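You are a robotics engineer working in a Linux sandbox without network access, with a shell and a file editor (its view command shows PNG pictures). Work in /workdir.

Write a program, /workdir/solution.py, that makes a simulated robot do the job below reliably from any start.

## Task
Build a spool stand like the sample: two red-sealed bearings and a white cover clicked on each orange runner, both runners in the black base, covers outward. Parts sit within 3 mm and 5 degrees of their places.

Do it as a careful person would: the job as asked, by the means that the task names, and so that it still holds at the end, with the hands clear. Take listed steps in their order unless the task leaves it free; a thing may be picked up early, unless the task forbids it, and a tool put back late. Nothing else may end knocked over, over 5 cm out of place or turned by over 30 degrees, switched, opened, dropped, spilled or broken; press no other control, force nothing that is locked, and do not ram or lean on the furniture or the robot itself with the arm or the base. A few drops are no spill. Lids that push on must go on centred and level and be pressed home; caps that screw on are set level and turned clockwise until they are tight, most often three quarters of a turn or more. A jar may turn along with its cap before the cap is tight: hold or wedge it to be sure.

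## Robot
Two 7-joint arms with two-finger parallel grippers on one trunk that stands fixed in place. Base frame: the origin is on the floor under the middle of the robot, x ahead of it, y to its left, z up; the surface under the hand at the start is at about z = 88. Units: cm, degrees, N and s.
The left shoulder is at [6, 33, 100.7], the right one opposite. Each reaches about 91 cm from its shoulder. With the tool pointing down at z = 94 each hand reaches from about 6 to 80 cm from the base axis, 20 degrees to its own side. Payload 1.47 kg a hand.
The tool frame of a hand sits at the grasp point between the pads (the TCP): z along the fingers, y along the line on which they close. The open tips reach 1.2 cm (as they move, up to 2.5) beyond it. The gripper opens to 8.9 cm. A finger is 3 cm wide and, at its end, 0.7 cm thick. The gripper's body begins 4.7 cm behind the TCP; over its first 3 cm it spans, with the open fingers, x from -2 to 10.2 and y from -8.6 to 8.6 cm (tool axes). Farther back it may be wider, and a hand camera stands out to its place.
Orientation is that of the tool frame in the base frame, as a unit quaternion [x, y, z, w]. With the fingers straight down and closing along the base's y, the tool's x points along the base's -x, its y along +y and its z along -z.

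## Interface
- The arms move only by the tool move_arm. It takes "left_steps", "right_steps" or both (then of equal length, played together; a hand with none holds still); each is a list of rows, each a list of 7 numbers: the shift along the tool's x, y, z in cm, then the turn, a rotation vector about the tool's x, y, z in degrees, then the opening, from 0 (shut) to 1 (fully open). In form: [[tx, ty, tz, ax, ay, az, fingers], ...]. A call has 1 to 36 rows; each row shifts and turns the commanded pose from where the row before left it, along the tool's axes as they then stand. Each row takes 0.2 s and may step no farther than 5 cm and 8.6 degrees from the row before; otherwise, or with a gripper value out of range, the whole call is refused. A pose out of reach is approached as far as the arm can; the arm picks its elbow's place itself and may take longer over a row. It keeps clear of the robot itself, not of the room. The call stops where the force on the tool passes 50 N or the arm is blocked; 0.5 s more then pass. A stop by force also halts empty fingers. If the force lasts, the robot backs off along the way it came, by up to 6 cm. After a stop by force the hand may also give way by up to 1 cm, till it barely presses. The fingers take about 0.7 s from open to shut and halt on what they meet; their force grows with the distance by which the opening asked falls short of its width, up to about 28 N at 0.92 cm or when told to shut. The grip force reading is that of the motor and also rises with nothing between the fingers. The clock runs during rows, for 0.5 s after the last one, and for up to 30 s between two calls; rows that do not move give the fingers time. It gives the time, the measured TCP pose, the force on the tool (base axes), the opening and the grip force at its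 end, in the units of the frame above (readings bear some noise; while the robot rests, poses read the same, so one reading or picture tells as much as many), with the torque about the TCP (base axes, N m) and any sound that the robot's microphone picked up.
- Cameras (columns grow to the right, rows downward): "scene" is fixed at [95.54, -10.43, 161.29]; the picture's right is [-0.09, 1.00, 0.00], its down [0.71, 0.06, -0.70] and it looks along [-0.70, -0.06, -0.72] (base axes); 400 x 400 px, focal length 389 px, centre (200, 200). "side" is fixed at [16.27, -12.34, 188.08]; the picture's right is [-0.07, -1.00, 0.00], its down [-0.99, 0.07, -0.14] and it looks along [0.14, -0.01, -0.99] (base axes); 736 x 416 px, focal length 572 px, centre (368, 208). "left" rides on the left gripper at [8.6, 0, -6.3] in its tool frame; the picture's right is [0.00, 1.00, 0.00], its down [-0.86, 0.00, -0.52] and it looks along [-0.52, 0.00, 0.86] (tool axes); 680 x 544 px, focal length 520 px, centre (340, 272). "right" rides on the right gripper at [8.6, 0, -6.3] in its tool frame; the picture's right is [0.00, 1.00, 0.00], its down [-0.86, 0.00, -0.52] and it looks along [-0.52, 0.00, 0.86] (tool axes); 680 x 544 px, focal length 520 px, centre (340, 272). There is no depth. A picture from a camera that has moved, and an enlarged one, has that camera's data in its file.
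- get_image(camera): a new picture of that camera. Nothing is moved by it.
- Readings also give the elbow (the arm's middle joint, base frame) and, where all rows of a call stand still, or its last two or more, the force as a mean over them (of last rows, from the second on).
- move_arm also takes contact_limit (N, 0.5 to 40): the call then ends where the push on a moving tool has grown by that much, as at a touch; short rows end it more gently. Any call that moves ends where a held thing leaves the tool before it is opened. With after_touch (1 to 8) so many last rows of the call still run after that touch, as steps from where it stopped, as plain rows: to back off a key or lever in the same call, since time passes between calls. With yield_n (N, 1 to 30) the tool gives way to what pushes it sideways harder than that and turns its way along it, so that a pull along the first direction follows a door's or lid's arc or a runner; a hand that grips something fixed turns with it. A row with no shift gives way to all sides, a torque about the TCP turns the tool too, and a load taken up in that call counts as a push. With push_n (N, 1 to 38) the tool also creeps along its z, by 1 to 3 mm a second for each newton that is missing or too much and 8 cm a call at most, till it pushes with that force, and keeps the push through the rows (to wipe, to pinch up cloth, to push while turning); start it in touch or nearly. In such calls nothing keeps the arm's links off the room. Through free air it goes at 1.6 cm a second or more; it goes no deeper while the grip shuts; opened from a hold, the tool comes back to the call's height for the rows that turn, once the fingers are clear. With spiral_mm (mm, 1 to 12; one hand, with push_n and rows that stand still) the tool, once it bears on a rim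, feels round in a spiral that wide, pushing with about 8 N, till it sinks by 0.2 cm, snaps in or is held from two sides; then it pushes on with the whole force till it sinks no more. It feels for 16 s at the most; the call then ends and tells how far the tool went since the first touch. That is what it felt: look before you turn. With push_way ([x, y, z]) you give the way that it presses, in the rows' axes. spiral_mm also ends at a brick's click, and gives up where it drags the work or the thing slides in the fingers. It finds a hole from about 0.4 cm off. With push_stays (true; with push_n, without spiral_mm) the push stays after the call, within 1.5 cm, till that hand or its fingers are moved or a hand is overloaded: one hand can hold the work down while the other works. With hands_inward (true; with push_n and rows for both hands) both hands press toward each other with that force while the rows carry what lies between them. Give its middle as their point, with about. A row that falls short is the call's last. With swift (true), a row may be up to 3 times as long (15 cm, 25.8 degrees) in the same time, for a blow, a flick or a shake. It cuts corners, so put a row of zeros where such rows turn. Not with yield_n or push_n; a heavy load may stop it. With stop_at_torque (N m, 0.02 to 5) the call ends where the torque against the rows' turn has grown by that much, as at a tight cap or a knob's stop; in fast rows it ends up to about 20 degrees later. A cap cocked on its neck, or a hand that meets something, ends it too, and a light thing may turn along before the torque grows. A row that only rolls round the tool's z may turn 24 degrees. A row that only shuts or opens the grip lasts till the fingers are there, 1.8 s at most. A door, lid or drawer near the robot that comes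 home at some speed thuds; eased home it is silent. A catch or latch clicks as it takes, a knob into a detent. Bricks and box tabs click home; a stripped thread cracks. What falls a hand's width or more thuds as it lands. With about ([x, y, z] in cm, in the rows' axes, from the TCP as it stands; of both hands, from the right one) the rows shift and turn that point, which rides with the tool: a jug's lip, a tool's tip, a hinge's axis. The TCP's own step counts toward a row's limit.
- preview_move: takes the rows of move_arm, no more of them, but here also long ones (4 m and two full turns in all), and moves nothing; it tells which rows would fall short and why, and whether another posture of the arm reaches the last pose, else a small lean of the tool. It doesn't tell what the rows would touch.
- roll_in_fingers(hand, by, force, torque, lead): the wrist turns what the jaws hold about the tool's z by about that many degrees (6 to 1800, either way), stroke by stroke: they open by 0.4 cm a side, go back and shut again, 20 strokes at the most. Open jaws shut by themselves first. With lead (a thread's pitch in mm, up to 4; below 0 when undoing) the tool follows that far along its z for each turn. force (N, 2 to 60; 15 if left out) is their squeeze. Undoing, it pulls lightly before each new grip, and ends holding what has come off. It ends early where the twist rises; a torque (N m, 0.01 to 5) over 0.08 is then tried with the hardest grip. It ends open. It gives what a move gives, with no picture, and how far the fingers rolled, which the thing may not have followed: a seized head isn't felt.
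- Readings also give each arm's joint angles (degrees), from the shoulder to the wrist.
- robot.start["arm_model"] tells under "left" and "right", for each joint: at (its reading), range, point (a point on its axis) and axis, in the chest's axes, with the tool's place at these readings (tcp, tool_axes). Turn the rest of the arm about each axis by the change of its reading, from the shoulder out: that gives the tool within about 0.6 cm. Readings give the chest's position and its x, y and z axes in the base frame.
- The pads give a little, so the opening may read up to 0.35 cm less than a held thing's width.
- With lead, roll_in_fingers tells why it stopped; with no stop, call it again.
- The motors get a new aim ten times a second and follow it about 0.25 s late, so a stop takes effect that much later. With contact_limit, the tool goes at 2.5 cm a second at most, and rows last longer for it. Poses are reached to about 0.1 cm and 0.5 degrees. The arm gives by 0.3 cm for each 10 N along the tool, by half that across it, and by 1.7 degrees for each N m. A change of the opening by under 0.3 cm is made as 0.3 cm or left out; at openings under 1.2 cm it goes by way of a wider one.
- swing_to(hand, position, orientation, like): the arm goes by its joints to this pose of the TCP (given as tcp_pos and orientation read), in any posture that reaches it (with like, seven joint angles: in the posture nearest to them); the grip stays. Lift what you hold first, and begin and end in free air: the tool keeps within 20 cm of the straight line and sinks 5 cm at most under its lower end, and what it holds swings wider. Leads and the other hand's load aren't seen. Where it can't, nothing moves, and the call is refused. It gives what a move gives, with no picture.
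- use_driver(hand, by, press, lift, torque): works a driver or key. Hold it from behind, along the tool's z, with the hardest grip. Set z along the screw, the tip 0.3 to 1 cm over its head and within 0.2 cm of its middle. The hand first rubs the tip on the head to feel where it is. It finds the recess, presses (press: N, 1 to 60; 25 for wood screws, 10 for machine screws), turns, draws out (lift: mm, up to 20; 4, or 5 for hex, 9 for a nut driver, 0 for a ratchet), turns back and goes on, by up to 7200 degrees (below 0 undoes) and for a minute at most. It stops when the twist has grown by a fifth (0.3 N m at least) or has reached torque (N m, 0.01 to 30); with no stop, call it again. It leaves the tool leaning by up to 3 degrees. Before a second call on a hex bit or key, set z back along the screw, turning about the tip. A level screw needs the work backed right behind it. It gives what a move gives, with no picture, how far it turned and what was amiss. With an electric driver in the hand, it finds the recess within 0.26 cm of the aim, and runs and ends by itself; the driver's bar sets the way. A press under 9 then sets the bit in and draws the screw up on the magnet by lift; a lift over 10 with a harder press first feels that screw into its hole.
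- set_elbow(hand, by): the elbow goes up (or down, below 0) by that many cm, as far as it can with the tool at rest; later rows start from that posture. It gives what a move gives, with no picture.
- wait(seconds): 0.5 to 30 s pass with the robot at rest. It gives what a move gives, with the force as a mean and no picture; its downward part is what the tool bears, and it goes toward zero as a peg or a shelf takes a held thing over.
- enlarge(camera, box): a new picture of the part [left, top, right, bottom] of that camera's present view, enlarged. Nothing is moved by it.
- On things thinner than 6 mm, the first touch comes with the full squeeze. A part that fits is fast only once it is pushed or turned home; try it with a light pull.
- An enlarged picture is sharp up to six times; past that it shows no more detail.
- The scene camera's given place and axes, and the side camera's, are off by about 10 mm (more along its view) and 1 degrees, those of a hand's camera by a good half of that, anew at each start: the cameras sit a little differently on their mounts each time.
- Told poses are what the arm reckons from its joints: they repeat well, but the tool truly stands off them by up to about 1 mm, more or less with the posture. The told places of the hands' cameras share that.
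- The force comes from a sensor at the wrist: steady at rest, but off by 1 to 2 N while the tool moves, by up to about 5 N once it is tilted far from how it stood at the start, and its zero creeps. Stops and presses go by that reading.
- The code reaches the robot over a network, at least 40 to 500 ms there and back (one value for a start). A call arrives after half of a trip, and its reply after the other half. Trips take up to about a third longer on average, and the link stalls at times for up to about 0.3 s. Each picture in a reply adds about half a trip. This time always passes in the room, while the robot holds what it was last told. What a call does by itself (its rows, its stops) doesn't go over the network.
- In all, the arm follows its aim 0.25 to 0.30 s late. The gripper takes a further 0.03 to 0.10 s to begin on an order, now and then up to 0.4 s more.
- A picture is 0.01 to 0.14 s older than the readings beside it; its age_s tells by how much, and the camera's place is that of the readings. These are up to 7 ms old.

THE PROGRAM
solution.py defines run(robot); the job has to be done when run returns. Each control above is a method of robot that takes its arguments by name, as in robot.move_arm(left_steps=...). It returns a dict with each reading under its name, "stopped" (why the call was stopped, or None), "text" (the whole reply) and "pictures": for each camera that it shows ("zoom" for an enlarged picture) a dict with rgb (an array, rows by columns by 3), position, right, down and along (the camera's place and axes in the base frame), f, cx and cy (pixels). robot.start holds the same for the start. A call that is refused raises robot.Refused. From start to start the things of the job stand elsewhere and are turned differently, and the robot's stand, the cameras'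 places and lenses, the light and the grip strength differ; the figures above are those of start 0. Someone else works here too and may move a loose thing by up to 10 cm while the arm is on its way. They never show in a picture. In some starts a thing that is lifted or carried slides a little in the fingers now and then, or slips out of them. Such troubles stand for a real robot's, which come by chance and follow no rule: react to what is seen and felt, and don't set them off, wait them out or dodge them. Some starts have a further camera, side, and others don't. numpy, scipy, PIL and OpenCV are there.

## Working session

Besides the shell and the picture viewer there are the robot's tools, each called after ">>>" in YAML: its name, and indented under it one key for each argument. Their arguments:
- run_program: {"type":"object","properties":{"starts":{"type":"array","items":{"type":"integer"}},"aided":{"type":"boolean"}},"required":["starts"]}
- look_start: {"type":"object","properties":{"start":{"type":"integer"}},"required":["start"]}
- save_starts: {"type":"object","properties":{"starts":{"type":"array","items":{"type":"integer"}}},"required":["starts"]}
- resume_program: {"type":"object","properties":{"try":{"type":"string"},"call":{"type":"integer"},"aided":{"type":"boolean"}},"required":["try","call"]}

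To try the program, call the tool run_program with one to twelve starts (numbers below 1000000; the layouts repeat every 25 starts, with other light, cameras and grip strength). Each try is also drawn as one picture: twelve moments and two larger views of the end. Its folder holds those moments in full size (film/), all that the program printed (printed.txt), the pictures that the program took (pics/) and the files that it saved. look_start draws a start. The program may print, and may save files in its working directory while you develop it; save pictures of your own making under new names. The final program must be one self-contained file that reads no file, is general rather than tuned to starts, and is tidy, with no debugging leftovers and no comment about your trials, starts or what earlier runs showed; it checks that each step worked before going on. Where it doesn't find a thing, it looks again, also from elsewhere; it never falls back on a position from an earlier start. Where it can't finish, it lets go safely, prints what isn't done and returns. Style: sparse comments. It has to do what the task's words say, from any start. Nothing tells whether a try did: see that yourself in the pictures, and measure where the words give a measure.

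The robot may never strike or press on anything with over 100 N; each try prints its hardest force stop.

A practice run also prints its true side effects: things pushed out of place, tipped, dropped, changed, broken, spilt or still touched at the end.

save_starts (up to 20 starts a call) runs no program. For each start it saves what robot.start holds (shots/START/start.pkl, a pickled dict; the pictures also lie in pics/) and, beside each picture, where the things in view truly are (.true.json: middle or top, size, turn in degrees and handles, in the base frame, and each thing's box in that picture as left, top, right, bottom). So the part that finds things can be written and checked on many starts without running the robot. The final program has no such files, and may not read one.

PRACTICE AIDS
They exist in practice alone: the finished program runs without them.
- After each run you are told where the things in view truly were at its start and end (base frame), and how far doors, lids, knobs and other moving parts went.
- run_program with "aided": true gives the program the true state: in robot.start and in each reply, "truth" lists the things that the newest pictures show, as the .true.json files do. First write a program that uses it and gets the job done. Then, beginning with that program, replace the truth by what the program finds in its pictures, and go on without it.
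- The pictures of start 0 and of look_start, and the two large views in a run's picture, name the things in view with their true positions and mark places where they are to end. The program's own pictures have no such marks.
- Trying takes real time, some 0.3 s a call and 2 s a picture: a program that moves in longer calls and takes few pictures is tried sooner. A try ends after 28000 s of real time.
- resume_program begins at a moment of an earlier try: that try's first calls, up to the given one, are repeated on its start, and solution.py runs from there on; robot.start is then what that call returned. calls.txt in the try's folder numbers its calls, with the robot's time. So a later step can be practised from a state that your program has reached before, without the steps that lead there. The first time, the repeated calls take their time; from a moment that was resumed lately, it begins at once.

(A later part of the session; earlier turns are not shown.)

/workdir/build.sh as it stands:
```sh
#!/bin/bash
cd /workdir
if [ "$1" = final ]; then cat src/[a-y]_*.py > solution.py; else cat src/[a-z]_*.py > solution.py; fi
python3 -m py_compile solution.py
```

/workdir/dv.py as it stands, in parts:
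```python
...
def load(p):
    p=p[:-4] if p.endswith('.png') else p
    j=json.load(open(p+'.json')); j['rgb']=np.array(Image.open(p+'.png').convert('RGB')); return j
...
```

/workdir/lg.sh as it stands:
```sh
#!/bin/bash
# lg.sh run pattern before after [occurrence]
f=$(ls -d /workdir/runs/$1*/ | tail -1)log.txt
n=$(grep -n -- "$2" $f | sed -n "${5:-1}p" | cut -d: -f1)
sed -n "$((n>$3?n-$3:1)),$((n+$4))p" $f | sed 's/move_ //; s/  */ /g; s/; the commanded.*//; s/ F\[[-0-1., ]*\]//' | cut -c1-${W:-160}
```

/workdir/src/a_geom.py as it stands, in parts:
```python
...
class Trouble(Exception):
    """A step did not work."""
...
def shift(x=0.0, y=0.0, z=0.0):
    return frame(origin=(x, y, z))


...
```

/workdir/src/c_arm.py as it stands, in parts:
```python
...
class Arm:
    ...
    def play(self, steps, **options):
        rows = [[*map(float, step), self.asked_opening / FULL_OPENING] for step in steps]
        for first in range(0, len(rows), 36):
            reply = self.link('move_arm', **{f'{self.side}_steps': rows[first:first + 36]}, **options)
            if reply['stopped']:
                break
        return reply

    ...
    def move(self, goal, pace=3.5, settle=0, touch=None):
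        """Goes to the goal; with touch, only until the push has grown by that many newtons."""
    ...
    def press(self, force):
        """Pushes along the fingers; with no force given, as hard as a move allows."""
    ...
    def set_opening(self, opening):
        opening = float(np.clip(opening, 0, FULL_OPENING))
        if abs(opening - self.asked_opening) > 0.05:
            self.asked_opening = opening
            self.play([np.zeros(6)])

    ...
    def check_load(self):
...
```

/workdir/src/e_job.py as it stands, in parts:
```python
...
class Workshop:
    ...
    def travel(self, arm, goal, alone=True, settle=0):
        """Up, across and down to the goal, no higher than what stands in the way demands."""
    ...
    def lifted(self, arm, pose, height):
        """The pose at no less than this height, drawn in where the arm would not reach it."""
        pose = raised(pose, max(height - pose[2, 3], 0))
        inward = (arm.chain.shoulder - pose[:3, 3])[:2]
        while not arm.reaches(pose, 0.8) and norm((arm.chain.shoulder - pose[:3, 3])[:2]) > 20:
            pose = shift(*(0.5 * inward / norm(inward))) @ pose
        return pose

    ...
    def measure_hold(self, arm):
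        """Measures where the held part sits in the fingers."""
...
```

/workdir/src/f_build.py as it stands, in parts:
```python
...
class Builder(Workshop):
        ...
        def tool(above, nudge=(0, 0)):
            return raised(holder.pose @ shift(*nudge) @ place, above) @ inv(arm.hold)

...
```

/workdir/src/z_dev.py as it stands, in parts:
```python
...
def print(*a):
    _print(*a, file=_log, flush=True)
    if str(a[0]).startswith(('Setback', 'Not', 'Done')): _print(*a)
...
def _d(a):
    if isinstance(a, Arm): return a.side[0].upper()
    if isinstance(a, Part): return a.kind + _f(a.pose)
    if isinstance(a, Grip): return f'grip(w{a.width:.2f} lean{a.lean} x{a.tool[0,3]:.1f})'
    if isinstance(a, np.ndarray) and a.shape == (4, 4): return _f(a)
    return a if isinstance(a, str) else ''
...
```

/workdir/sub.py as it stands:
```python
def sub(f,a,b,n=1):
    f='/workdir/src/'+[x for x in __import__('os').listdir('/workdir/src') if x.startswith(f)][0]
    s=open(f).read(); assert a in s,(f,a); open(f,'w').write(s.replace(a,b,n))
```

```bash
cd /workdir; cp -r src src_bak015; for s in 12 20; do grep -n -i "force\b\|passed\|50" runs/015_start$s/log.txt | grep -i "stop\|pass\|overload" | cut -c1-260; done; W=200 ./lg.sh 015_start12 "> click_cover" 0 16; echo; W=200 ./lg.sh 015_start23 "Setback" 16 14
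```

```text
247:      #200 385.8 move_ r (56.37,-2.23,93.18 y63.5 t179.0) F[-0.3, -0.1, 1.1] w0.0 j7=-43 e-19,125 32 stopped in row 5 (right hand): the force on the tool passed its limit at 50 N (the readings are from after the stop); the commande {'heard': 'snap', 'stops
248:      #201 387.4 move_ r (56.35,-2.27,97.07 y63.5 t178.8) F[0.2, 0.0, -1.0] w0.0 j7=-42 e-20,125   {'stops so far': '1, the hardest at 50 N'}
249:      #202 388.5 move_ r (55.98,-2.23,96.34 y63.5 t179.9) F[0.3, -0.3, -0.8] w0.0 j7=-42 e-20,125   {'stops so far': '1, the hardest at 50 N'}
250:      #203 390.2 move_ r (54.60,-2.94,100.30 y63.5 t179.9) F[0.5, -0.1, -0.3] w0.0 j7=-40 e-21,126   {'stops so far': '1, the hardest at 50 N'}
255:      #205 395.7 move_ r (54.60,-2.94,100.29 y63.5 t179.9) F[0.5, 0.0, -0.3] w8.87 j7=-40 e-21,126   {'stops so far': '1, the hardest at 50 N'}
256:      #206 400.2 move_ r (71.43,-12.67,100.29 y-54.5 t158.2) F[0.4, 0.0, -0.4] w8.87 j7=64 e-17,116   {'stops so far': '1, the hardest at 50 N'}
258:      #208 401.9 move_ r (75.12,-12.61,94.62 y-54.6 t158.0) F[0.0, 1.4, 0.4] w8.87 j7=66 e-18,111   {'stops so far': '1, the hardest at 50 N'}
259:      #209 405.1 move_ r (76.21,-14.23,89.82 y-55.0 t158.0) F[0.7, 0.0, -0.5] w8.87 j7=66 e-18,110 7  {'stops so far': '1, the hardest at 50 N'}
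260:      #210 406.6 move_ r (76.22,-14.20,90.02 y-55.0 t158.0) F[-0.8, 0.2, 2.5] w7.99 j7=66 e-18,110   {'stops so far': '1, the hardest at 50 N'}
261:      #211 408.0 move_ r (76.20,-14.29,92.25 y-55.1 t158.1) F[0.8, 0.2, -1.3] w7.99 j7=66 e-19,110   {'stops so far': '1, the hardest at 50 N'}
263:      #212 409.2 move_ r (75.70,-14.32,93.96 y-54.9 t158.1) F[0.4, 0.1, -0.7] w7.99 j7=66 e-18,111   {'stops so far': '1, the hardest at 50 N'}
264:      #213 411.0 move_ r (63.88,-16.39,93.98 y-54.8 t157.7) F[0.5, 0.0, -1.0] w7.99 j7=62 e-14,121   {'stops so far': '1, the hardest at 50 N'}
265:      #214 413.1 move_ r (63.88,-16.39,92.46 y-54.9 t157.7) F[0.3, 0.2, -1.1] w7.99 j7=62 e-14,121 7  {'stops so far': '1, the hardest at 50 N'}
268:      #216 415.1 move_ r (63.77,-16.39,91.26 y-54.4 t158.0) F[0.4, -0.1, -1.1] w7.99 j7=61 e-13,120   {'stops so far': '1, the hardest at 50 N'}
269:      #217 417.6 move_ r (63.89,-16.45,90.04 y-54.7 t158.1) F[0.3, -0.3, 0.3] w7.99 j7=61 e-13,120 3 TOUCH {'stops so far': '1, the hardest at 50 N'}
270:      #218 418.9 move_ r (63.90,-16.43,90.03 y-54.7 t157.9) F[0.5, 0.1, 0.0] w8.87 j7=61 e-13,120   {'stops so far': '1, the hardest at 50 N'}
271:      #219 420.3 move_ r (62.99,-15.23,93.73 y-54.7 t157.9) F[0.4, -0.1, -0.5] w8.87 j7=63 e-14,121   {'stops so far': '1, the hardest at 50 N'}
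274:      #220 426.9 move_ l (30.13,35.04,114.00 y-0.3 t179.8) F[0.4, 0.7, -0.5] w5.83 j7=-6 e32,126   {'stops so far': '1, the hardest at 50 N'}
275:      #221 428.4 move_ r (62.96,-15.25,101.02 y-54.7 t157.9) F[0.4, 0.4, -0.2] w8.87 j7=63 e-15,123   {'stops so far': '1, the hardest at 50 N'}
276:      #222 431.9 swing r (63.07,-15.24,100.98 y-54.9 t158.2) F[0.0, 0.1, -0.3] w8.87 j7=98 e-32,125   {'stops so far': '1, the hardest at 50 N'}
277:      #223 435.3 move_ r (29.98,-34.94,114.09 y0.3 t179.8) F[0.7, 0.2, -0.3] w8.87 j7=-13 e-27,125   {'stops so far': '1, the hardest at 50 N'}
278:      #224 439.3 move_ l (54.12,8.88,100.09 y104.5 t179.8) F[0.5, 0.5, -0.4] w5.83 j7=139 e32,128   {'stops so far': '1, the hardest at 50 N'}
280:      #226 441.4 move_ l (54.13,8.87,100.11 y104.5 t179.8) F[0.3, 0.6, -0.4] w5.11 j7=139 e32,128   {'stops so far': '1, the hardest at 50 N'}
281:      #227 442.8 move_ l (53.55,14.25,95.56 y104.0 t179.8) F[0.6, 0.5, -0.1] w5.11 j7=131 e32,129   {'stops so far': '1, the hardest at 50 N'}
282:      #228 446.0 move_ l (53.57,14.26,90.42 y104.1 t179.8) F[0.6, 0.5, -0.3] w5.11 j7=133 e33,128 7  {'stops so far': '1, the hardest at 50 N'}
283:      #229 451.8 move_ l (53.57,14.27,90.47 y104.1 t179.5) F[0.2, 0.6, 0.2] w4.0 j7=133 e33,128   {'stops so far': '1, the hardest at 50 N'}
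284:      #230 453.2 move_ l (53.57,14.31,92.95 y104.1 t179.5) F[0.7, 0.6, -1.5] w4.0 j7=132 e32,128   {'stops so far': '1, the hardest at 50 N'}
288:      #232 455.1 move_ l (53.55,14.27,93.98 y104.1 t179.4) F[0.6, 0.8, -1.6] w4.0 j7=132 e32,128   {'stops so far': '1, the hardest at 50 N'}
289:      #233 459.3 move_ l (58.39,12.32,98.73 y-0.1 t135.1) F[0.7, 0.3, -1.5] w4.0 j7=-3 e41,126   {'stops so far': '1, the hardest at 50 N'}
292:      #235 461.6 move_ r (29.97,-34.95,114.09 y0.2 t179.6) F[0.4, -0.1, -0.5] w4.72 j7=-13 e-27,125   {'stops so far': '1, the hardest at 50 N'}
293:      #236 465.7 move_ r (53.59,4.95,104.76 y-0.6 t135.4) F[0.1, 0.1, -0.3] w4.72 j7=6 e-31,128   {'stops so far': '1, the hardest at 50 N'}
297:      #239 468.1 move_ r (53.49,7.22,102.38 y-0.7 t135.2) F[0.4, -0.3, -0.5] w4.72 j7=6 e-30,128   {'stops so far': '1, the hardest at 50 N'}
298:      #240 471.2 move_ r (53.47,10.59,99.10 y-0.1 t135.2) F[0.5, -0.1, 0.1] w4.72 j7=8 e-30,126 7  {'stops so far': '1, the hardest at 50 N'}
299:      #241 477.1 move_ r (53.46,10.58,99.10 y-0.1 t135.3) F[0.6, -0.3, -0.4] w2.72 j7=8 e-30,126   {'stops so far': '1, the hardest at 50 N'}
300:      #242 478.3 move_ l (58.31,12.35,98.68 y-0.1 t135.2) F[0.7, 0.3, -0.5] w5.6 j7=-3 e41,126   {'stops so far': '1, the hardest at 50 N'}
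301:      #243 480.3 move_ l (58.33,18.00,104.34 y-0.1 t135.3) F[0.9, 0.3, -0.6] w5.6 j7=-5 e41,127   {'stops so far': '1, the hardest at 50 N'}
302:      #244 482.8 swing l (58.34,17.93,104.41 y-0.2 t135.1) F[0.6, 0.4, -0.4] w5.6 j7=-16 e33,129   {'stops so far': '1, the hardest at 50 N'}
303:      #245 485.8 move_ l (29.96,35.05,114.01 y0.3 t179.7) F[0.6, 1.0, -0.5] w5.6 j7=-6 e31,126   {'stops so far': '1, the hardest at 50 N'}
305:      #246 489.3 move_ r (58.90,-24.17,101.56 y-54.8 t179.7) F[0.5, 0.0, -0.9] w2.68 j7=66 e-32,128   {'stops so far': '1, the hardest at 50 N'}
309:      #249 492.6 move_ r (66.59,-16.18,95.02 y-54.7 t179.5) F[0.3, 0.1, -1.3] w2.68 j7=75 e-30,122   {'stops so far': '1, the hardest at 50 N'}
312:      #251 494.9 move_ r (66.63,-16.14,94.33 y-54.7 t179.4) F[0.5, 0.1, -1.6] w2.68 j7=74 e-30,122   {'stops so far': '1, the hardest at 50 N'}
313:      #252 498.4 move_ r (66.68,-16.11,93.22 y-54.9 t179.7) F[0.2, 0.1, 0.2] w2.68 j7=75 e-30,122 8 TOUCH {'stops so far': '1, the hardest at 50 N'}
315:      #253 501.2 move_ r (66.66,-16.07,93.22 y-55.0 t179.7) F[-0.3, -0.1, 0.7] w2.68 j7=75 e-30,122 14 TOUCH {'stops so far': '1, the hardest at 50 N'}
316:      #254 502.4 move_ r (66.63,-16.12,93.17 y-55.0 t179.0) F[0.1, 0.2, -0.2] w3.4 j7=74 e-30,122   {'stops so far': '1, the hardest at 50 N'}
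317:      #255 503.6 move_ r (66.64,-16.11,97.62 y-55.0 t179.0) F[0.6, -0.1, -0.4] w3.4 j7=74 e-30,122   {'stops so far': '1, the hardest at 50 N'}
318:      #256 505.3 move_ r (64.43,-17.12,101.61 y-55.0 t179.0) F[0.5, 0.0, -0.4] w3.4 j7=73 e-30,124   {'stops so far': '1, the hardest at 50 N'}
323:      #258 509.7 move_ l (30.00,34.99,114.02 y0.2 t179.6) F[0.5, 0.5, -0.5] w5.99 j7=-6 e31,126   {'stops so far': '1, the hardest at 50 N'}
324:      #259 513.2 move_ r (30.05,-35.11,114.00 y0.1 t179.8) F[-0.2, -0.1, -0.2] w3.4 j7=-3 e-33,126   {'stops so far': '1, the hardest at 50 N'}
325:      #260 517.3 move_ l (55.03,-2.86,100.16 y64.3 t179.7) F[0.5, 0.7, -0.4] w5.99 j7=111 e26,124   {'stops so far': '1, the hardest at 50 N'}
327:      #262 519.4 move_ l (55.01,-2.85,100.16 y64.3 t179.7) F[0.4, 0.8, -0.3] w5.2 j7=111 e27,124   {'stops so far': '1, the hardest at 50 N'}
328:      #263 520.7 move_ l (54.33,-5.99,95.57 y63.8 t179.8) F[0.7, 1.0, -0.2] w5.2 j7=115 e25,122   {'stops so far': '1, the hardest at 50 N'}
329:      #264 523.9 move_ l (54.32,-5.88,90.46 y63.8 t179.7) F[0.6, 0.7, -0.3] w5.2 j7=116 e25,121 7  {'stops so far': '1, the hardest at 50 N'}
330:      #265 529.8 move_ l (54.31,-5.89,90.51 y63.2 t179.7) F[0.7, 0.6, 0.2] w4.0 j7=116 e25,121   {'stops so far': '1, the hardest at 50 N'}
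331:      #266 531.2 move_ l (54.28,-6.00,92.94 y63.2 t179.9) F[0.9, 0.9, -1.5] w4.0 j7=115 e25,122   {'stops so far': '1, the hardest at 50 N'}
335:      #268 533.5 move_ l (54.29,-5.94,93.94 y63.2 t179.9) F[0.5, 1.0, -1.7] w4.0 j7=114 e25,122   {'stops so far': '1, the hardest at 50 N'}
336:      #269 536.8 move_ l (49.80,-3.72,98.57 y0.6 t134.7) F[0.5, 0.8, -1.5] w4.0 j7=29 e43,124   {'stops so far': '1, the hardest at 50 N'}
339:      #271 539.0 move_ r (30.09,-35.10,113.98 y0.1 t179.8) F[-0.2, -0.1, -0.7] w4.68 j7=-3 e-33,126   {'stops so far': '1, the hardest at 50 N'}
340:      #272 542.5 move_ r (54.66,-11.14,104.53 y0.4 t135.3) F[0.3, -0.4, -0.1] w4.68 j7=-12 e-32,130   {'stops so far': '1, the hardest at 50 N'}
344:      #275 545.4 move_ r (54.67,-8.64,102.22 y0.1 t135.7) F[0.3, -0.1, -0.5] w4.68 j7=-12 e-31,129   {'stops so far': '1, the hardest at 50 N'}
345:      #276 548.6 move_ r (54.61,-5.45,98.96 y0.3 t135.9) F[0.1, -0.2, -0.7] w4.68 j7=-14 e-30,129 7  {'stops so far': '1, the hardest at 50 N'}
346:      #277 554.4 move_ r (54.62,-5.46,98.97 y0.3 t136.0) F[0.4, 0.2, -0.1] w2.72 j7=-14 e-30,129   {'stops so far': '1, the hardest at 50 N'}
347:      #278 555.7 move_ l (49.88,-3.69,98.59 y0.6 t134.7) F[0.8, 0.9, -0.6] w5.56 j7=29 e43,124   {'stops so far': '1, the hardest at 50 N'}
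348:      #279 557.8 move_ l (49.74,1.90,104.24 y0.4 t134.7) F[0.7, 0.7, -0.7] w5.56 j7=29 e46,124   {'stops so far': '1, the hardest at 50 N'}
349:      #280 561.0 swing l (49.75,1.97,104.23 y0.5 t134.9) F[0.6, 0.8, -0.4] w5.6 j7=-6 e31,130   {'stops so far': '1, the hardest at 50 N'}
350:      #281 564.4 move_ l (29.99,35.02,113.95 y0.1 t179.5) F[0.7, 1.0, -0.5] w5.6 j7=-6 e31,126   {'stops so far': '1, the hardest at 50 N'}
352:      #282 569.1 move_ r (57.42,-21.50,101.72 y125.3 t179.9) F[0.4, 0.3, -1.7] w2.68 j7=-112 e-31,129   {'stops so far': '1, the hardest at 50 N'}
356:      #285 573.8 move_ r (62.97,-18.74,95.12 y125.2 t179.7) F[0.4, 0.2, -1.7] w2.68 j7=-110 e-30,126   {'stops so far': '1, the hardest at 50 N'}
359:      #287 576.0 move_ r (63.01,-18.73,94.39 y125.2 t179.3) F[0.1, -0.2, -1.6] w2.68 j7=-110 e-29,126   {'stops so far': '1, the hardest at 50 N'}
360:      #288 579.4 move_ r (63.07,-18.76,93.09 y125.2 t179.2) F[-1.9, -1.3, 6.2] w2.68 j7=-111 e-30,125 8  {'stops so far': '1, the hardest at 50 N'}
362:      #289 582.1 move_ r (63.12,-18.72,93.09 y125.3 t178.9) F[-0.2, 0.4, 0.0] w2.68 j7=-111 e-30,125 14 TOUCH {'stops so far': '1, the hardest at 50 N'}
363:      #290 583.3 move_ r (62.98,-18.75,93.11 y125.2 t179.4) F[0.2, 0.0, -0.3] w3.4 j7=-110 e-30,125   {'stops so far': '1, the hardest at 50 N'}
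364:      #291 584.5 move_ r (63.06,-18.74,97.54 y125.2 t179.3) F[0.4, -0.1, -0.7] w3.4 j7=-110 e-30,126   {'stops so far': '1, the hardest at 50 N'}
365:      #292 586.2 move_ r (65.72,-18.95,101.77 y125.2 t179.4) F[0.2, 0.0, -0.5] w3.4 j7=-111 e-29,124   {'stops so far': '1, the hardest at 50 N'}
368:      #294 593.2 move_ r (30.03,-34.89,114.06 y-0.3 t179.8) F[-0.3, 0.1, -0.5] w3.4 j7=-5 e-31,126   {'stops so far': '1, the hardest at 50 N'}
269:      #219 386.6 move_ r (54.26,0.56,93.14 y17.8 t178.8) F[-0.3, -0.6, 2.0] w0.0 j7=19 e-24,125 32 stopped in row 6 (right hand): the force on the tool passed its limit at 50 N (the readings are from after the stop); the commande {'heard': 'snap', 'stops s
270:      #220 388.1 move_ r (54.25,0.53,97.06 y17.8 t178.8) F[0.5, -0.5, 0.6] w0.0 j7=19 e-25,126   {'stops so far': '1, the hardest at 50 N'}
271:      #221 389.1 move_ r (54.04,0.26,96.28 y17.8 t179.5) F[0.0, -0.2, 1.2] w0.0 j7=19 e-25,126   {'stops so far': '1, the hardest at 50 N'}
272:      #222 390.7 move_ r (51.94,-0.32,100.21 y17.7 t179.7) F[0.5, -0.5, 1.0] w0.0 j7=19 e-26,127   {'stops so far': '1, the hardest at 50 N'}
277:      #224 393.1 move_ r (51.95,-0.33,100.19 y17.7 t179.7) F[0.4, -0.5, 0.9] w8.87 j7=19 e-26,127   {'stops so far': '1, the hardest at 50 N'}
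278:      #225 395.7 move_ r (69.36,-14.49,101.65 y41.6 t179.7) F[0.2, -0.3, 1.0] w8.87 j7=-24 e-27,118   {'stops so far': '1, the hardest at 50 N'}
280:      #227 397.6 move_ r (70.18,-13.70,94.35 y41.5 t179.9) F[0.2, -0.5, 0.7] w8.84 j7=-23 e-27,118   {'stops so far': '1, the hardest at 50 N'}
281:      #228 400.5 move_ r (70.15,-13.70,89.35 y41.5 t179.9) F[0.1, -0.5, 1.2] w8.87 j7=-23 e-27,118 7  {'stops so far': '1, the hardest at 50 N'}
282:      #229 401.7 move_ r (70.16,-13.66,89.56 y41.5 t180.0) F[-1.4, 0.2, 4.5] w8.01 j7=-23 e-27,118   {'stops so far': '1, the hardest at 50 N'}
283:      #230 403.0 move_ r (70.16,-13.71,91.82 y41.5 t179.9) F[0.3, -0.3, -0.2] w8.01 j7=-23 e-27,118   {'stops so far': '1, the hardest at 50 N'}
285:      #231 404.1 move_ r (70.18,-13.68,94.01 y41.5 t179.9) F[0.2, -0.7, 0.5] w8.01 j7=-23 e-27,118   {'stops so far': '1, the hardest at 50 N'}
286:      #232 406.1 move_ r (65.08,-17.99,93.97 y41.5 t179.7) F[0.2, -0.3, 0.2] w8.01 j7=-26 e-29,124   {'stops so far': '1, the hardest at 50 N'}
287:      #233 408.8 move_ r (64.92,-18.03,92.13 y41.5 t179.7) F[0.1, -0.6, 0.2] w8.01 j7=-26 e-29,124 7  {'stops so far': '1, the hardest at 50 N'}
290:      #235 410.2 move_ r (64.88,-17.94,90.80 y41.5 t179.2) F[-0.1, -0.6, -0.1] w8.01 j7=-25 e-29,124   {'stops so far': '1, the hardest at 50 N'}
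291:      #236 412.8 move_ r (64.92,-17.99,89.55 y41.5 t179.9) F[0.6, -0.3, 1.5] w8.01 j7=-25 e-29,123 3 TOUCH {'stops so far': '1, the hardest at 50 N'}
292:      #237 413.9 move_ r (64.92,-17.99,89.55 y41.5 t179.9) F[0.0, -0.2, 1.1] w8.87 j7=-25 e-29,123   {'stops so far': '1, the hardest at 50 N'}
293:      #238 415.3 move_ r (64.79,-17.95,93.55 y41.5 t179.9) F[0.3, -0.3, 0.6] w8.87 j7=-25 e-29,124   {'stops so far': '1, the hardest at 50 N'}
296:      #239 420.8 move_ l (29.96,35.02,113.92 y0.1 t179.7) F[-0.7, 0.2, 0.4] w6.0 j7=-1 e34,126   {'stops so far': '1, the hardest at 50 N'}
297:      #240 421.8 move_ r (64.84,-17.99,93.97 y41.5 t179.9) F[0.0, -0.7, 0.9] w8.87 j7=-26 e-29,124   {'stops so far': '1, the hardest at 50 N'}
298:      #241 425.1 move_ r (29.89,-35.00,113.84 y-0.2 t179.7) F[0.4, -0.5, 0.6] w8.87 j7=-3 e-33,126   {'stops so far': '1, the hardest at 50 N'}
299:      #242 428.3 move_ l (48.05,12.66,100.00 y-26.8 t179.8) F[-0.3, 0.1, 0.4] w6.0 j7=-1 e31,130   {'stops so far': '1, the hardest at 50 N'}
301:      #244 430.1 move_ l (48.05,12.64,100.01 y-27.0 t179.9) F[-0.6, 0.1, 0.3] w5.2 j7=-2 e31,130   {'stops so far': '1, the hardest at 50 N'}
302:      #245 431.4 move_ l (53.28,10.87,95.44 y-27.1 t179.8) F[-0.5, 0.0, 0.5] w5.2 j7=-0 e29,128   {'stops so far': '1, the hardest at 50 N'}
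303:      #246 434.4 move_ l (53.33,10.89,90.53 y-27.1 t179.8) F[-0.8, 0.2, 0.5] w5.2 j7=0 e29,128 7  {'stops so far': '1, the hardest at 50 N'}
304:      #247 440.1 move_ l (53.32,10.89,90.56 y-27.0 t179.9) F[-0.8, 0.3, 1.3] w4.0 j7=0 e29,128   {'stops so far': '1, the hardest at 50 N'}
305:      #248 441.5 move_ l (53.28,10.90,92.96 y-27.0 t179.9) F[-0.2, 0.0, -0.8] w4.0 j7=0 e29,128   {'stops so far': '1, the hardest at 50 N'}
309:      #250 443.1 move_ l (53.25,10.90,93.92 y-27.1 t179.9) F[-0.6, 0.2, -0.8] w4.0 j7=-0 e29,128   {'stops so far': '1, the hardest at 50 N'}
310:      #251 449.1 move_ l (49.27,13.95,98.72 y154.8 t134.7) F[0.0, 0.6, -1.0] w4.0 j7=146 e32,129   {'stops so far': '1, the hardest at 50 N'}
313:      #253 451.1 move_ r (29.97,-34.94,113.83 y-0.1 t179.9) F[0.4, -0.6, 0.8] w4.73 j7=-3 e-33,126   {'stops so far': '1, the hardest at 50 N'}
314:      #254 455.1 move_ r (50.76,4.84,104.57 y-24.8 t135.2) F[-0.5, -0.2, 1.2] w4.73 j7=25 e-30,130   {'stops so far': '1, the hardest at 50 N'}
318:      #257 457.4 move_ r (51.67,7.07,102.23 y-25.0 t135.3) F[-0.5, -0.6, 1.2] w4.73 j7=25 e-29,130   {'stops so far': '1, the hardest at 50 N'}
319:      #258 460.2 move_ r (53.05,9.89,99.08 y-25.0 t135.2) F[-0.5, -0.1, 1.2] w4.73 j7=26 e-28,128 7  {'stops so far': '1, the hardest at 50 N'}
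320:      #259 465.9 move_ r (53.04,9.86,99.08 y-24.7 t135.2) F[0.9, -0.6, 1.8] w2.72 j7=25 e-28,128   {'stops so far': '1, the hardest at 50 N'}
321:      #260 467.0 move_ l (49.28,13.94,98.74 y154.9 t134.8) F[-0.1, 0.8, 0.0] w5.59 j7=146 e32,129   {'stops so far': '1, the hardest at 50 N'}
322:      #261 469.0 move_ l (51.69,19.16,104.41 y154.9 t134.8) F[-0.2, 0.4, 0.1] w5.59 j7=147 e33,128   {'stops so far': '1, the hardest at 50 N'}
323:      #262 474.0 move_ l (29.94,35.00,113.95 y-0.2 t179.6) F[-0.2, 0.4, 0.4] w5.59 j7=6 e38,125   {'stops so far': '1, the hardest at 50 N'}
325:      #263 477.4 move_ r (60.58,-10.63,101.84 y41.4 t179.7) F[0.0, -0.4, -0.2] w2.72 j7=-15 e-29,126   {'stops so far': '1, the hardest at 50 N'}
329:      #266 480.8 move_ r (64.25,-15.65,95.18 y41.9 t179.1) F[-0.1, -0.5, -0.1] w2.72 j7=-21 e-29,124   {'stops so far': '1, the hardest at 50 N'}
332:      #268 482.7 move_ r (64.09,-15.73,94.48 y41.4 t179.4) F[0.1, -0.5, 0.1] w2.72 j7=-21 e-30,124   {'stops so far': '1, the hardest at 50 N'}
333:      #269 486.1 move_ r (64.13,-15.69,93.21 y41.4 t179.5) F[-1.0, -0.4, 8.0] w2.72 j7=-21 e-30,124 8  {'stops so far': '1, the hardest at 50 N'}
335:      #270 488.7 move_ r (64.19,-15.69,93.21 y41.3 t179.5) F[-0.3, -0.6, 2.1] w2.72 j7=-21 e-30,124 14 TOUCH {'stops so far': '1, the hardest at 50 N'}
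336:      #271 489.8 move_ r (64.05,-15.76,93.12 y41.5 t179.4) F[0.0, -0.6, 0.8] w3.4 j7=-21 e-30,124   {'stops so far': '1, the hardest at 50 N'}
337:      #272 490.9 move_ r (64.13,-15.73,97.65 y41.6 t179.5) F[0.1, -0.6, 0.7] w3.4 j7=-22 e-30,124   {'stops so far': '1, the hardest at 50 N'}
338:      #273 492.5 move_ r (64.22,-18.87,101.72 y41.5 t179.5) F[0.0, -0.5, 0.8] w3.4 j7=-25 e-30,125   {'stops so far': '1, the hardest at 50 N'}
343:      #275 498.1 move_ l (29.98,34.97,113.96 y-0.1 t179.6) F[-0.1, 0.3, 0.4] w6.0 j7=6 e38,125   {'stops so far': '1, the hardest at 50 N'}
344:      #276 501.6 move_ r (29.98,-35.03,114.10 y0.2 t179.7) F[0.1, -0.3, 1.3] w3.4 j7=-6 e-31,126   {'stops so far': '1, the hardest at 50 N'}
345:      #277 505.6 move_ l (53.92,-0.89,100.04 y107.6 t179.8) F[-0.1, 0.4, 0.1] w6.0 j7=149 e26,126   {'stops so far': '1, the hardest at 50 N'}
347:      #279 507.4 move_ l (53.90,-0.88,100.04 y107.6 t179.8) F[-0.1, 0.3, 0.2] w5.2 j7=148 e26,126   {'stops so far': '1, the hardest at 50 N'}
348:      #280 508.7 move_ l (52.92,4.46,95.48 y107.5 t179.8) F[-0.4, 0.6, 0.2] w5.2 j7=143 e28,127   {'stops so far': '1, the hardest at 50 N'}
349:      #281 511.7 move_ l (52.92,4.47,90.51 y107.5 t179.8) F[-0.5, 0.4, 0.5] w5.2 j7=144 e28,127 7  {'stops so far': '1, the hardest at 50 N'}
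350:      #282 517.4 move_ l (52.93,4.46,90.55 y107.6 t179.7) F[-0.4, 0.5, 0.8] w4.0 j7=144 e28,127   {'stops so far': '1, the hardest at 50 N'}
351:      #283 518.7 move_ l (52.94,4.47,92.99 y107.5 t179.7) F[-0.2, 0.6, -1.0] w4.0 j7=144 e28,127   {'stops so far': '1, the hardest at 50 N'}
355:      #285 520.5 move_ l (52.90,4.49,93.97 y107.6 t179.7) F[-0.2, 0.6, -0.9] w4.0 j7=143 e28,127   {'stops so far': '1, the hardest at 50 N'}
356:      #286 524.6 move_ l (57.28,-3.70,98.61 y-0.7 t135.0) F[-0.1, 0.9, -0.5] w4.0 j7=6 e34,125   {'stops so far': '1, the hardest at 50 N'}
359:      #288 526.5 move_ r (30.08,-35.01,114.16 y0.1 t179.6) F[0.0, -0.4, 0.9] w4.67 j7=-6 e-31,126   {'stops so far': '1, the hardest at 50 N'}
360:      #289 529.7 move_ r (52.40,-11.34,104.58 y-0.6 t135.4) F[-0.8, 0.0, 1.4] w4.67 j7=-12 e-32,130   {'stops so far': '1, the hardest at 50 N'}
364:      #292 531.9 move_ r (52.38,-9.04,102.17 y0.3 t135.3) F[-1.0, 0.1, 0.9] w4.67 j7=-14 e-32,130   {'stops so far': '1, the hardest at 50 N'}
365:      #293 534.8 move_ r (52.43,-5.87,98.91 y0.5 t135.6) F[-0.9, 0.3, 1.4] w4.67 j7=-15 e-31,130 7  {'stops so far': '1, the hardest at 50 N'}
366:      #294 540.6 move_ r (52.44,-5.87,98.92 y0.5 t135.4) F[-0.7, 0.5, 1.8] w2.72 j7=-16 e-31,130   {'stops so far': '1, the hardest at 50 N'}
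367:      #295 541.7 move_ l (57.29,-3.70,98.65 y-0.2 t135.0) F[-0.6, 0.8, 0.0] w5.59 j7=6 e34,125   {'stops so far': '1, the hardest at 50 N'}
368:      #296 543.6 move_ l (57.35,1.91,104.32 y-0.5 t135.1) F[-0.3, 0.6, -0.1] w5.59 j7=4 e35,127   {'stops so far': '1, the hardest at 50 N'}
369:      #297 547.0 move_ l (30.00,34.98,114.05 y0.1 t179.9) F[-0.2, 0.5, 0.2] w5.59 j7=-25 e20,124   {'stops so far': '1, the hardest at 50 N'}
371:      #298 548.1 move_ r (52.36,-5.87,100.99 y0.7 t135.6) F[-0.6, 0.4, 0.0] w2.72 j7=-13 e-31,130   {'stops so far': '1, the hardest at 50 N'}
372:      #299 553.1 move_ r (69.58,-25.35,101.70 y-138.2 t179.9) F[0.2, 0.0, -0.1] w2.72 j7=140 e-28,121   {'stops so far': '1, the hardest at 50 N'}
376:      #302 556.9 move_ r (66.80,-19.44,95.42 y-138.6 t178.0) F[0.2, -0.3, 0.0] w2.72 j7=146 e-27,123   {'stops so far': '1, the hardest at 50 N'}
379:      #304 559.1 move_ r (66.84,-19.41,94.76 y-138.5 t177.0) F[-0.2, -0.3, 0.1] w2.72 j7=145 e-27,124   {'stops so far': '1, the hardest at 50 N'}
380:      #305 560.5 move_ r (66.84,-19.42,94.71 y-139.2 t176.9) F[0.2, -0.3, 0.1] w2.72 j7=146 e-27,124   {'stops so far': '1, the hardest at 50 N'}
381:      #306 561.8 move_ r (66.85,-19.42,94.79 y-138.6 t176.9) F[0.0, -0.5, 0.1] w2.72 j7=145 e-27,124   {'stops so far': '1, the hardest at 50 N'}
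382:      #307 565.4 move_ r (66.79,-19.42,93.61 y-138.6 t177.2) F[-0.4, -0.3, 2.1] w2.72 j7=145 e-27,123 8 TOUCH {'stops so far': '1, the hardest at 50 N'}
384:      #308 568.0 move_ r (66.89,-19.35,93.19 y-138.5 t177.4) F[1.5, 0.2, 10.7] w2.72 j7=145 e-26,123 14  {'stops so far': '1, the hardest at 50 N'}
385:      #309 569.5 move_ r (66.86,-19.34,93.18 y-138.5 t177.4) F[0.0, -0.3, 1.0] w3.4 j7=145 e-26,123   {'stops so far': '1, the hardest at 50 N'}
386:      #310 570.7 move_ r (66.71,-19.56,96.95 y-138.6 t176.9) F[0.1, -0.2, 0.6] w3.4 j7=145 e-27,124   {'stops so far': '1, the hardest at 50 N'}
387:      #311 572.3 move_ r (65.45,-17.70,101.68 y-138.5 t176.9) F[-0.2, -0.4, 0.9] w3.4 j7=148 e-27,125   {'stops so far': '1, the hardest at 50 N'}
390:      #313 576.0 swing r (65.49,-17.65,101.71 y-138.8 t176.8) F[0.1, -0.1, 0.9] w3.4 j7=164 e-34,124   {'stops so far': '1, the hardest at 50 N'}
391:      #314 580.4 move_ r (30.01,-35.17,114.00 y0.2 t179.8) F[0.2, -0.1, 0.6] w3.4 j7=-14 e-26,125   {'stops so far': '1, the hardest at 50 N'}
> click_cover runner(52.59,9.76,88.19 y-75.6 t0.0)
 #106 223.3 r (52.69,9.78,100.28 y14.1 t180.0) F[0.1, -0.3, -0.4] w4.39 j7=40 e-23,121 
 fit#107 sight (52.61,9.78,88.17 y-75.6 t0.0) d[-0.01 0.02 -0.03][0. 0. 0.02] s0.98 n404
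 sits axle 1 True s0.78 n14 d[ 0.01 -0. -0. ]0.0
 sits axle 2 True s0.74 n14 d[-0.04 0. -0.01]0.1
 #108 225.8 r (52.70,9.78,100.26 y14.3 t179.9) F[0.1, -0.3, -0.4] w0.0 j7=40 e-23,121 
 #109 227.1 r (54.71,10.39,94.25 y14.3 t179.9) F[0.2, -0.2, -0.6] w0.0 j7=40 e-22,119 
 #110 229.9 r (54.70,10.33,93.29 y14.3 t179.9) F[0.1, 0.1, 0.6] w0.0 j7=41 e-22,118 4 TOUCH 
 #111 232.4 r (54.89,10.58,93.09 y14.4 t178.5) F[-4.8, -6.2, 32.6] w0.0 j7=41 e-23,119 32 {'heard': 'snap'}
 #112 234.1 r (54.66,10.27,94.50 y14.5 t179.7) F[0.0, -0.3, -0.2] w0.0 j7=40 e-22,119 
 #113 235.3 r (54.69,10.36,96.29 y14.5 t179.6) F[0.2, -0.3, -0.3] w0.0 j7=39 e-22,119 
 #114 237.0 r (52.76,9.86,100.36 y14.5 t179.6) F[0.2, 0.0, -0.4] w0.0 j7=40 e-22,120 
 fit#115 sight (52.65,9.80,88.06 y-75.4 t0.0) d[-0.01 0.04 -0.11][0. 0. 0.15] s0.98 n404
> pick L runner(63.01,5.49,88.00 y-116.6 t0.0) grip(w4.83 lean0 x0.0)
 #116 239.9 l (29.99,34.87,114.16 y0.1 t179.6) F[0.4, 0.3, -0.1] w5.99 j7=-6 e31,126 
 #117 244.5 r (30.06,-34.96,113.97 y0.0 t179.8) F[0.2, 0.2, -0.1] w0.0 j7=-11 e-28,126 
 #118 248.8 l (64.70,5.91,99.98 y-116.7 t179.5) F[0.3, 0.1, -0.2] w5.99 j7=-88 e25,120 

 fit#255 hand_over (52.13,-4.19,95.61 y-154.6 t45.0) d[-0.05 0.21 -0.05][-0.31 0.27 0.01] s0.87 n143
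 #256 522.0 r (54.80,-8.29,102.23 y-154.6 t135.2) F[0.6, 0.8, 0.5] w4.67 j7=159 e-33,126 
 #257 525.1 r (53.43,-5.26,99.11 y-154.5 t135.2) F[0.1, 0.8, 0.6] w4.67 j7=159 e-33,126 7 
 #258 531.1 r (53.44,-5.29,99.10 y-154.5 t135.3) F[0.0, 0.5, 0.1] w2.72 j7=159 e-33,126 
 #259 532.4 l (48.10,-5.54,98.59 y25.1 t134.2) F[0.8, 1.3, 0.3] w5.6 j7=76 e40,127 
 #260 534.4 l (45.54,-0.43,104.21 y25.0 t134.2) F[0.5, 1.0, 0.3] w5.6 j7=78 e46,126 
 #261 539.0 swing l (45.58,-0.35,104.19 y25.2 t134.2) F[0.6, 1.1, 0.4] w5.6 j7=35 e39,130 
 #262 542.3 l (30.05,35.14,113.97 y0.2 t179.6) F[0.7, 1.2, -0.1] w5.6 j7=23 e48,123 
> mount R base(70.78,-29.68,88.16 y-175.4 t0.0) slot 2
 #263 547.9 r (69.54,-21.28,101.82 y4.5 t179.7) F[0.1, 0.9, -0.6] w2.72 j7=15 e-33,119 
 fit#264 sight (70.73,-29.72,88.09 y-175.3 t0.0) d[ 0.05 0.03 -0.07][0. 0. 0.04] s0.99 n546
 fit#265 <genexpr> (70.18,-19.86,98.11 y4.1 t90.5) d[ 0.04 -0.12 0. ][ 0.15 -0.37 2.68] s0.84 n159
 fit#265 <genexpr> (70.18,-19.86,98.11 y4.1 t90.5) d[ 0.04 -0.12 0. ][ 0.17 -0.37 2.68] s0.84 n157
 #266 552.9 swing r (69.57,-21.30,101.80 y4.5 t179.9) F[0.2, 0.6, -0.4] w2.72 j7=-11 e-22,117 
 #267 554.9 r (70.36,-32.01,101.02 y5.0 t177.3) F[0.0, 0.9, 0.1] w2.72 j7=-19 e-27,116 
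 #268 557.5 r (70.34,-32.02,98.21 y5.0 t177.2) F[0.1, 0.9, 0.7] w2.72 j7=-21 e-25,116 7 TOUCH 
Setback: the right hand met something on its way.
> put_aside R
> put_down R (67.00,-19.97,88.88 y4.7 t50.0)
 #269 558.9 r (70.35,-32.02,100.95 y5.0 t177.2) F[0.1, 0.6, -0.3] w2.72 j7=-20 e-27,117 
 #270 561.0 r (66.33,-18.82,100.99 y2.9 t139.6) F[0.2, 0.1, -0.9] w2.72 j7=-0 e-15,113 
 #271 564.7 r (66.35,-18.56,95.16 y3.5 t140.0) F[0.1, 0.6, -0.1] w2.72 j7=0 e-13,111 7 
 #272 568.7 r (66.41,-18.58,92.64 y3.5 t139.9) F[-0.2, 0.5, 0.7] w2.72 j7=1 e-12,110 3 TOUCH 
 #273 570.0 r (66.41,-18.58,92.62 y3.5 t139.9) F[-0.1, 0.9, 0.0] w3.72 j7=2 e-12,111 
 #274 571.5 r (66.31,-16.00,95.66 y3.5 t139.9) F[0.2, 0.5, 0.4] w3.69 j7=3 e-13,111 
> find runner(67.00,-19.97,88.88 y4.7 t50.0)
 #275 573.0 r (66.31,-16.01,95.65 y3.5 t139.9) F[0.0, 0.8, 0.5] w8.88 j7=3 e-13,111 
> search R runner(67.00,-19.97,88.88 y4.7 t50.0)
 #276 575.8 r (62.86,-20.06,114.15 y-0.0 t149.1) F[-0.2, 0.9, 0.4] w8.88 j7=-6 e-20,127 
 #278 585.6 r (65.81,-19.81,100.23 y11.8 t179.8) F[-0.1, 0.7, 0.6] w8.88 j7=-18 e-20,121 
 fit#279 sight (67.26,-20.78,88.17 y5.8 t1.0) d[0.16 0. 0.06][-0.33 -0.07 0.06] s0.94 n182
```

```bash
cd /workdir; cat > e3.py <<'EOF'
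from sub import sub
sub('c', """    def press(self, force):
        \"\"\"Pushes along the fingers; with no force given, as hard as a move allows.\"\"\"
        if force:
            self.play([np.zeros(6)] * 8, push_n=force)
            self.play([(0, 0, -1, 0, 0, 0)] * 4)
            self.aim = self.pose
        else:
            self.move(self.aim @ shift(z=3.5), pace=0.15, touch=40)
""", """    def press(self, utmost):
        \"\"\"Pushes along the fingers, harder and harder, until something snaps.\"\"\"
        if utmost:
            self.move(self.aim @ shift(z=3.5), pace=0.15, touch=40)
            return
        for force in (14, 24, 32, 38):
            if self.play([np.zeros(6)] * 6, push_n=force)['stopped'] or self.link.snapped:
                break
        self.play([(0, 0, -1, 0, 0, 0)] * 4)
        self.aim = self.pose
""")
sub('f', "        for force in (32, 38, None):\n", "        for attempt in range(3):\n")
sub('f', "arm.press(force)", "arm.press(utmost=attempt == 2)")
sub('f', """            self.travel(arm, tool(engagement + 0.9), settle=2)
            self.measure_hold(arm)
""", """            try:
                self.travel(arm, tool(engagement + 0.9), settle=2)
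            except Hindered:
                arm.move(self.lifted(arm, arm.aim, arm.aim[2, 3] + 3))
                continue
            self.measure_hold(arm)
""")
sub('a', """    \"\"\"A step did not work.\"\"\"
""", """    \"\"\"A step did not work.\"\"\"


class Hindered(Trouble):
    \"\"\"A hand could not do as it was told.\"\"\"
""")
sub('c', "raise Trouble(f'the {self.side} hand {reason}')", "raise Hindered(f'the {self.side} hand {reason}')")
sub('z', "and a not in ('text', 'pictures', 'truth', 'time')}", "and a not in ('text', 'pictures', 'truth', 'time', 'stops so far')}")
sub('z', "import os; _print('cwd', os.path.basename(os.getcwd()))\n", """import os
_start = int(os.getcwd().split('start')[-1]) if 'start' in os.getcwd() else 0
_rng = np.random.default_rng(_start); _held = {}
_drops = {'fastened': 1 + _start % 9, 'cover': int(_rng.integers(1, 8)), 'bearing': int(_rng.integers(1, 14)), 'runner': int(_rng.integers(1, 5)), 'base': int(_rng.integers(1, 5))} if 1000 <= _start < 2000 else {}
_move = Arm.move
def _m(self, *a, **k):
    out = _move(self, *a, **k)
    if self.load:
        key = 'fastened' if self.load.fastened else self.load.kind
        _held[key] = _held.get(key, 0) + 1
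        if _held[key] == _drops.get(key):
            print('FORCED', key, _d(self.load)); o = self.asked_opening
            self.set_opening(self.opening + 1.5); self.set_opening(o); self.check_load()
    return out
Arm.move = _m
""")
EOF
python3 e3.py && ./build.sh
```

```text
(no output)
```

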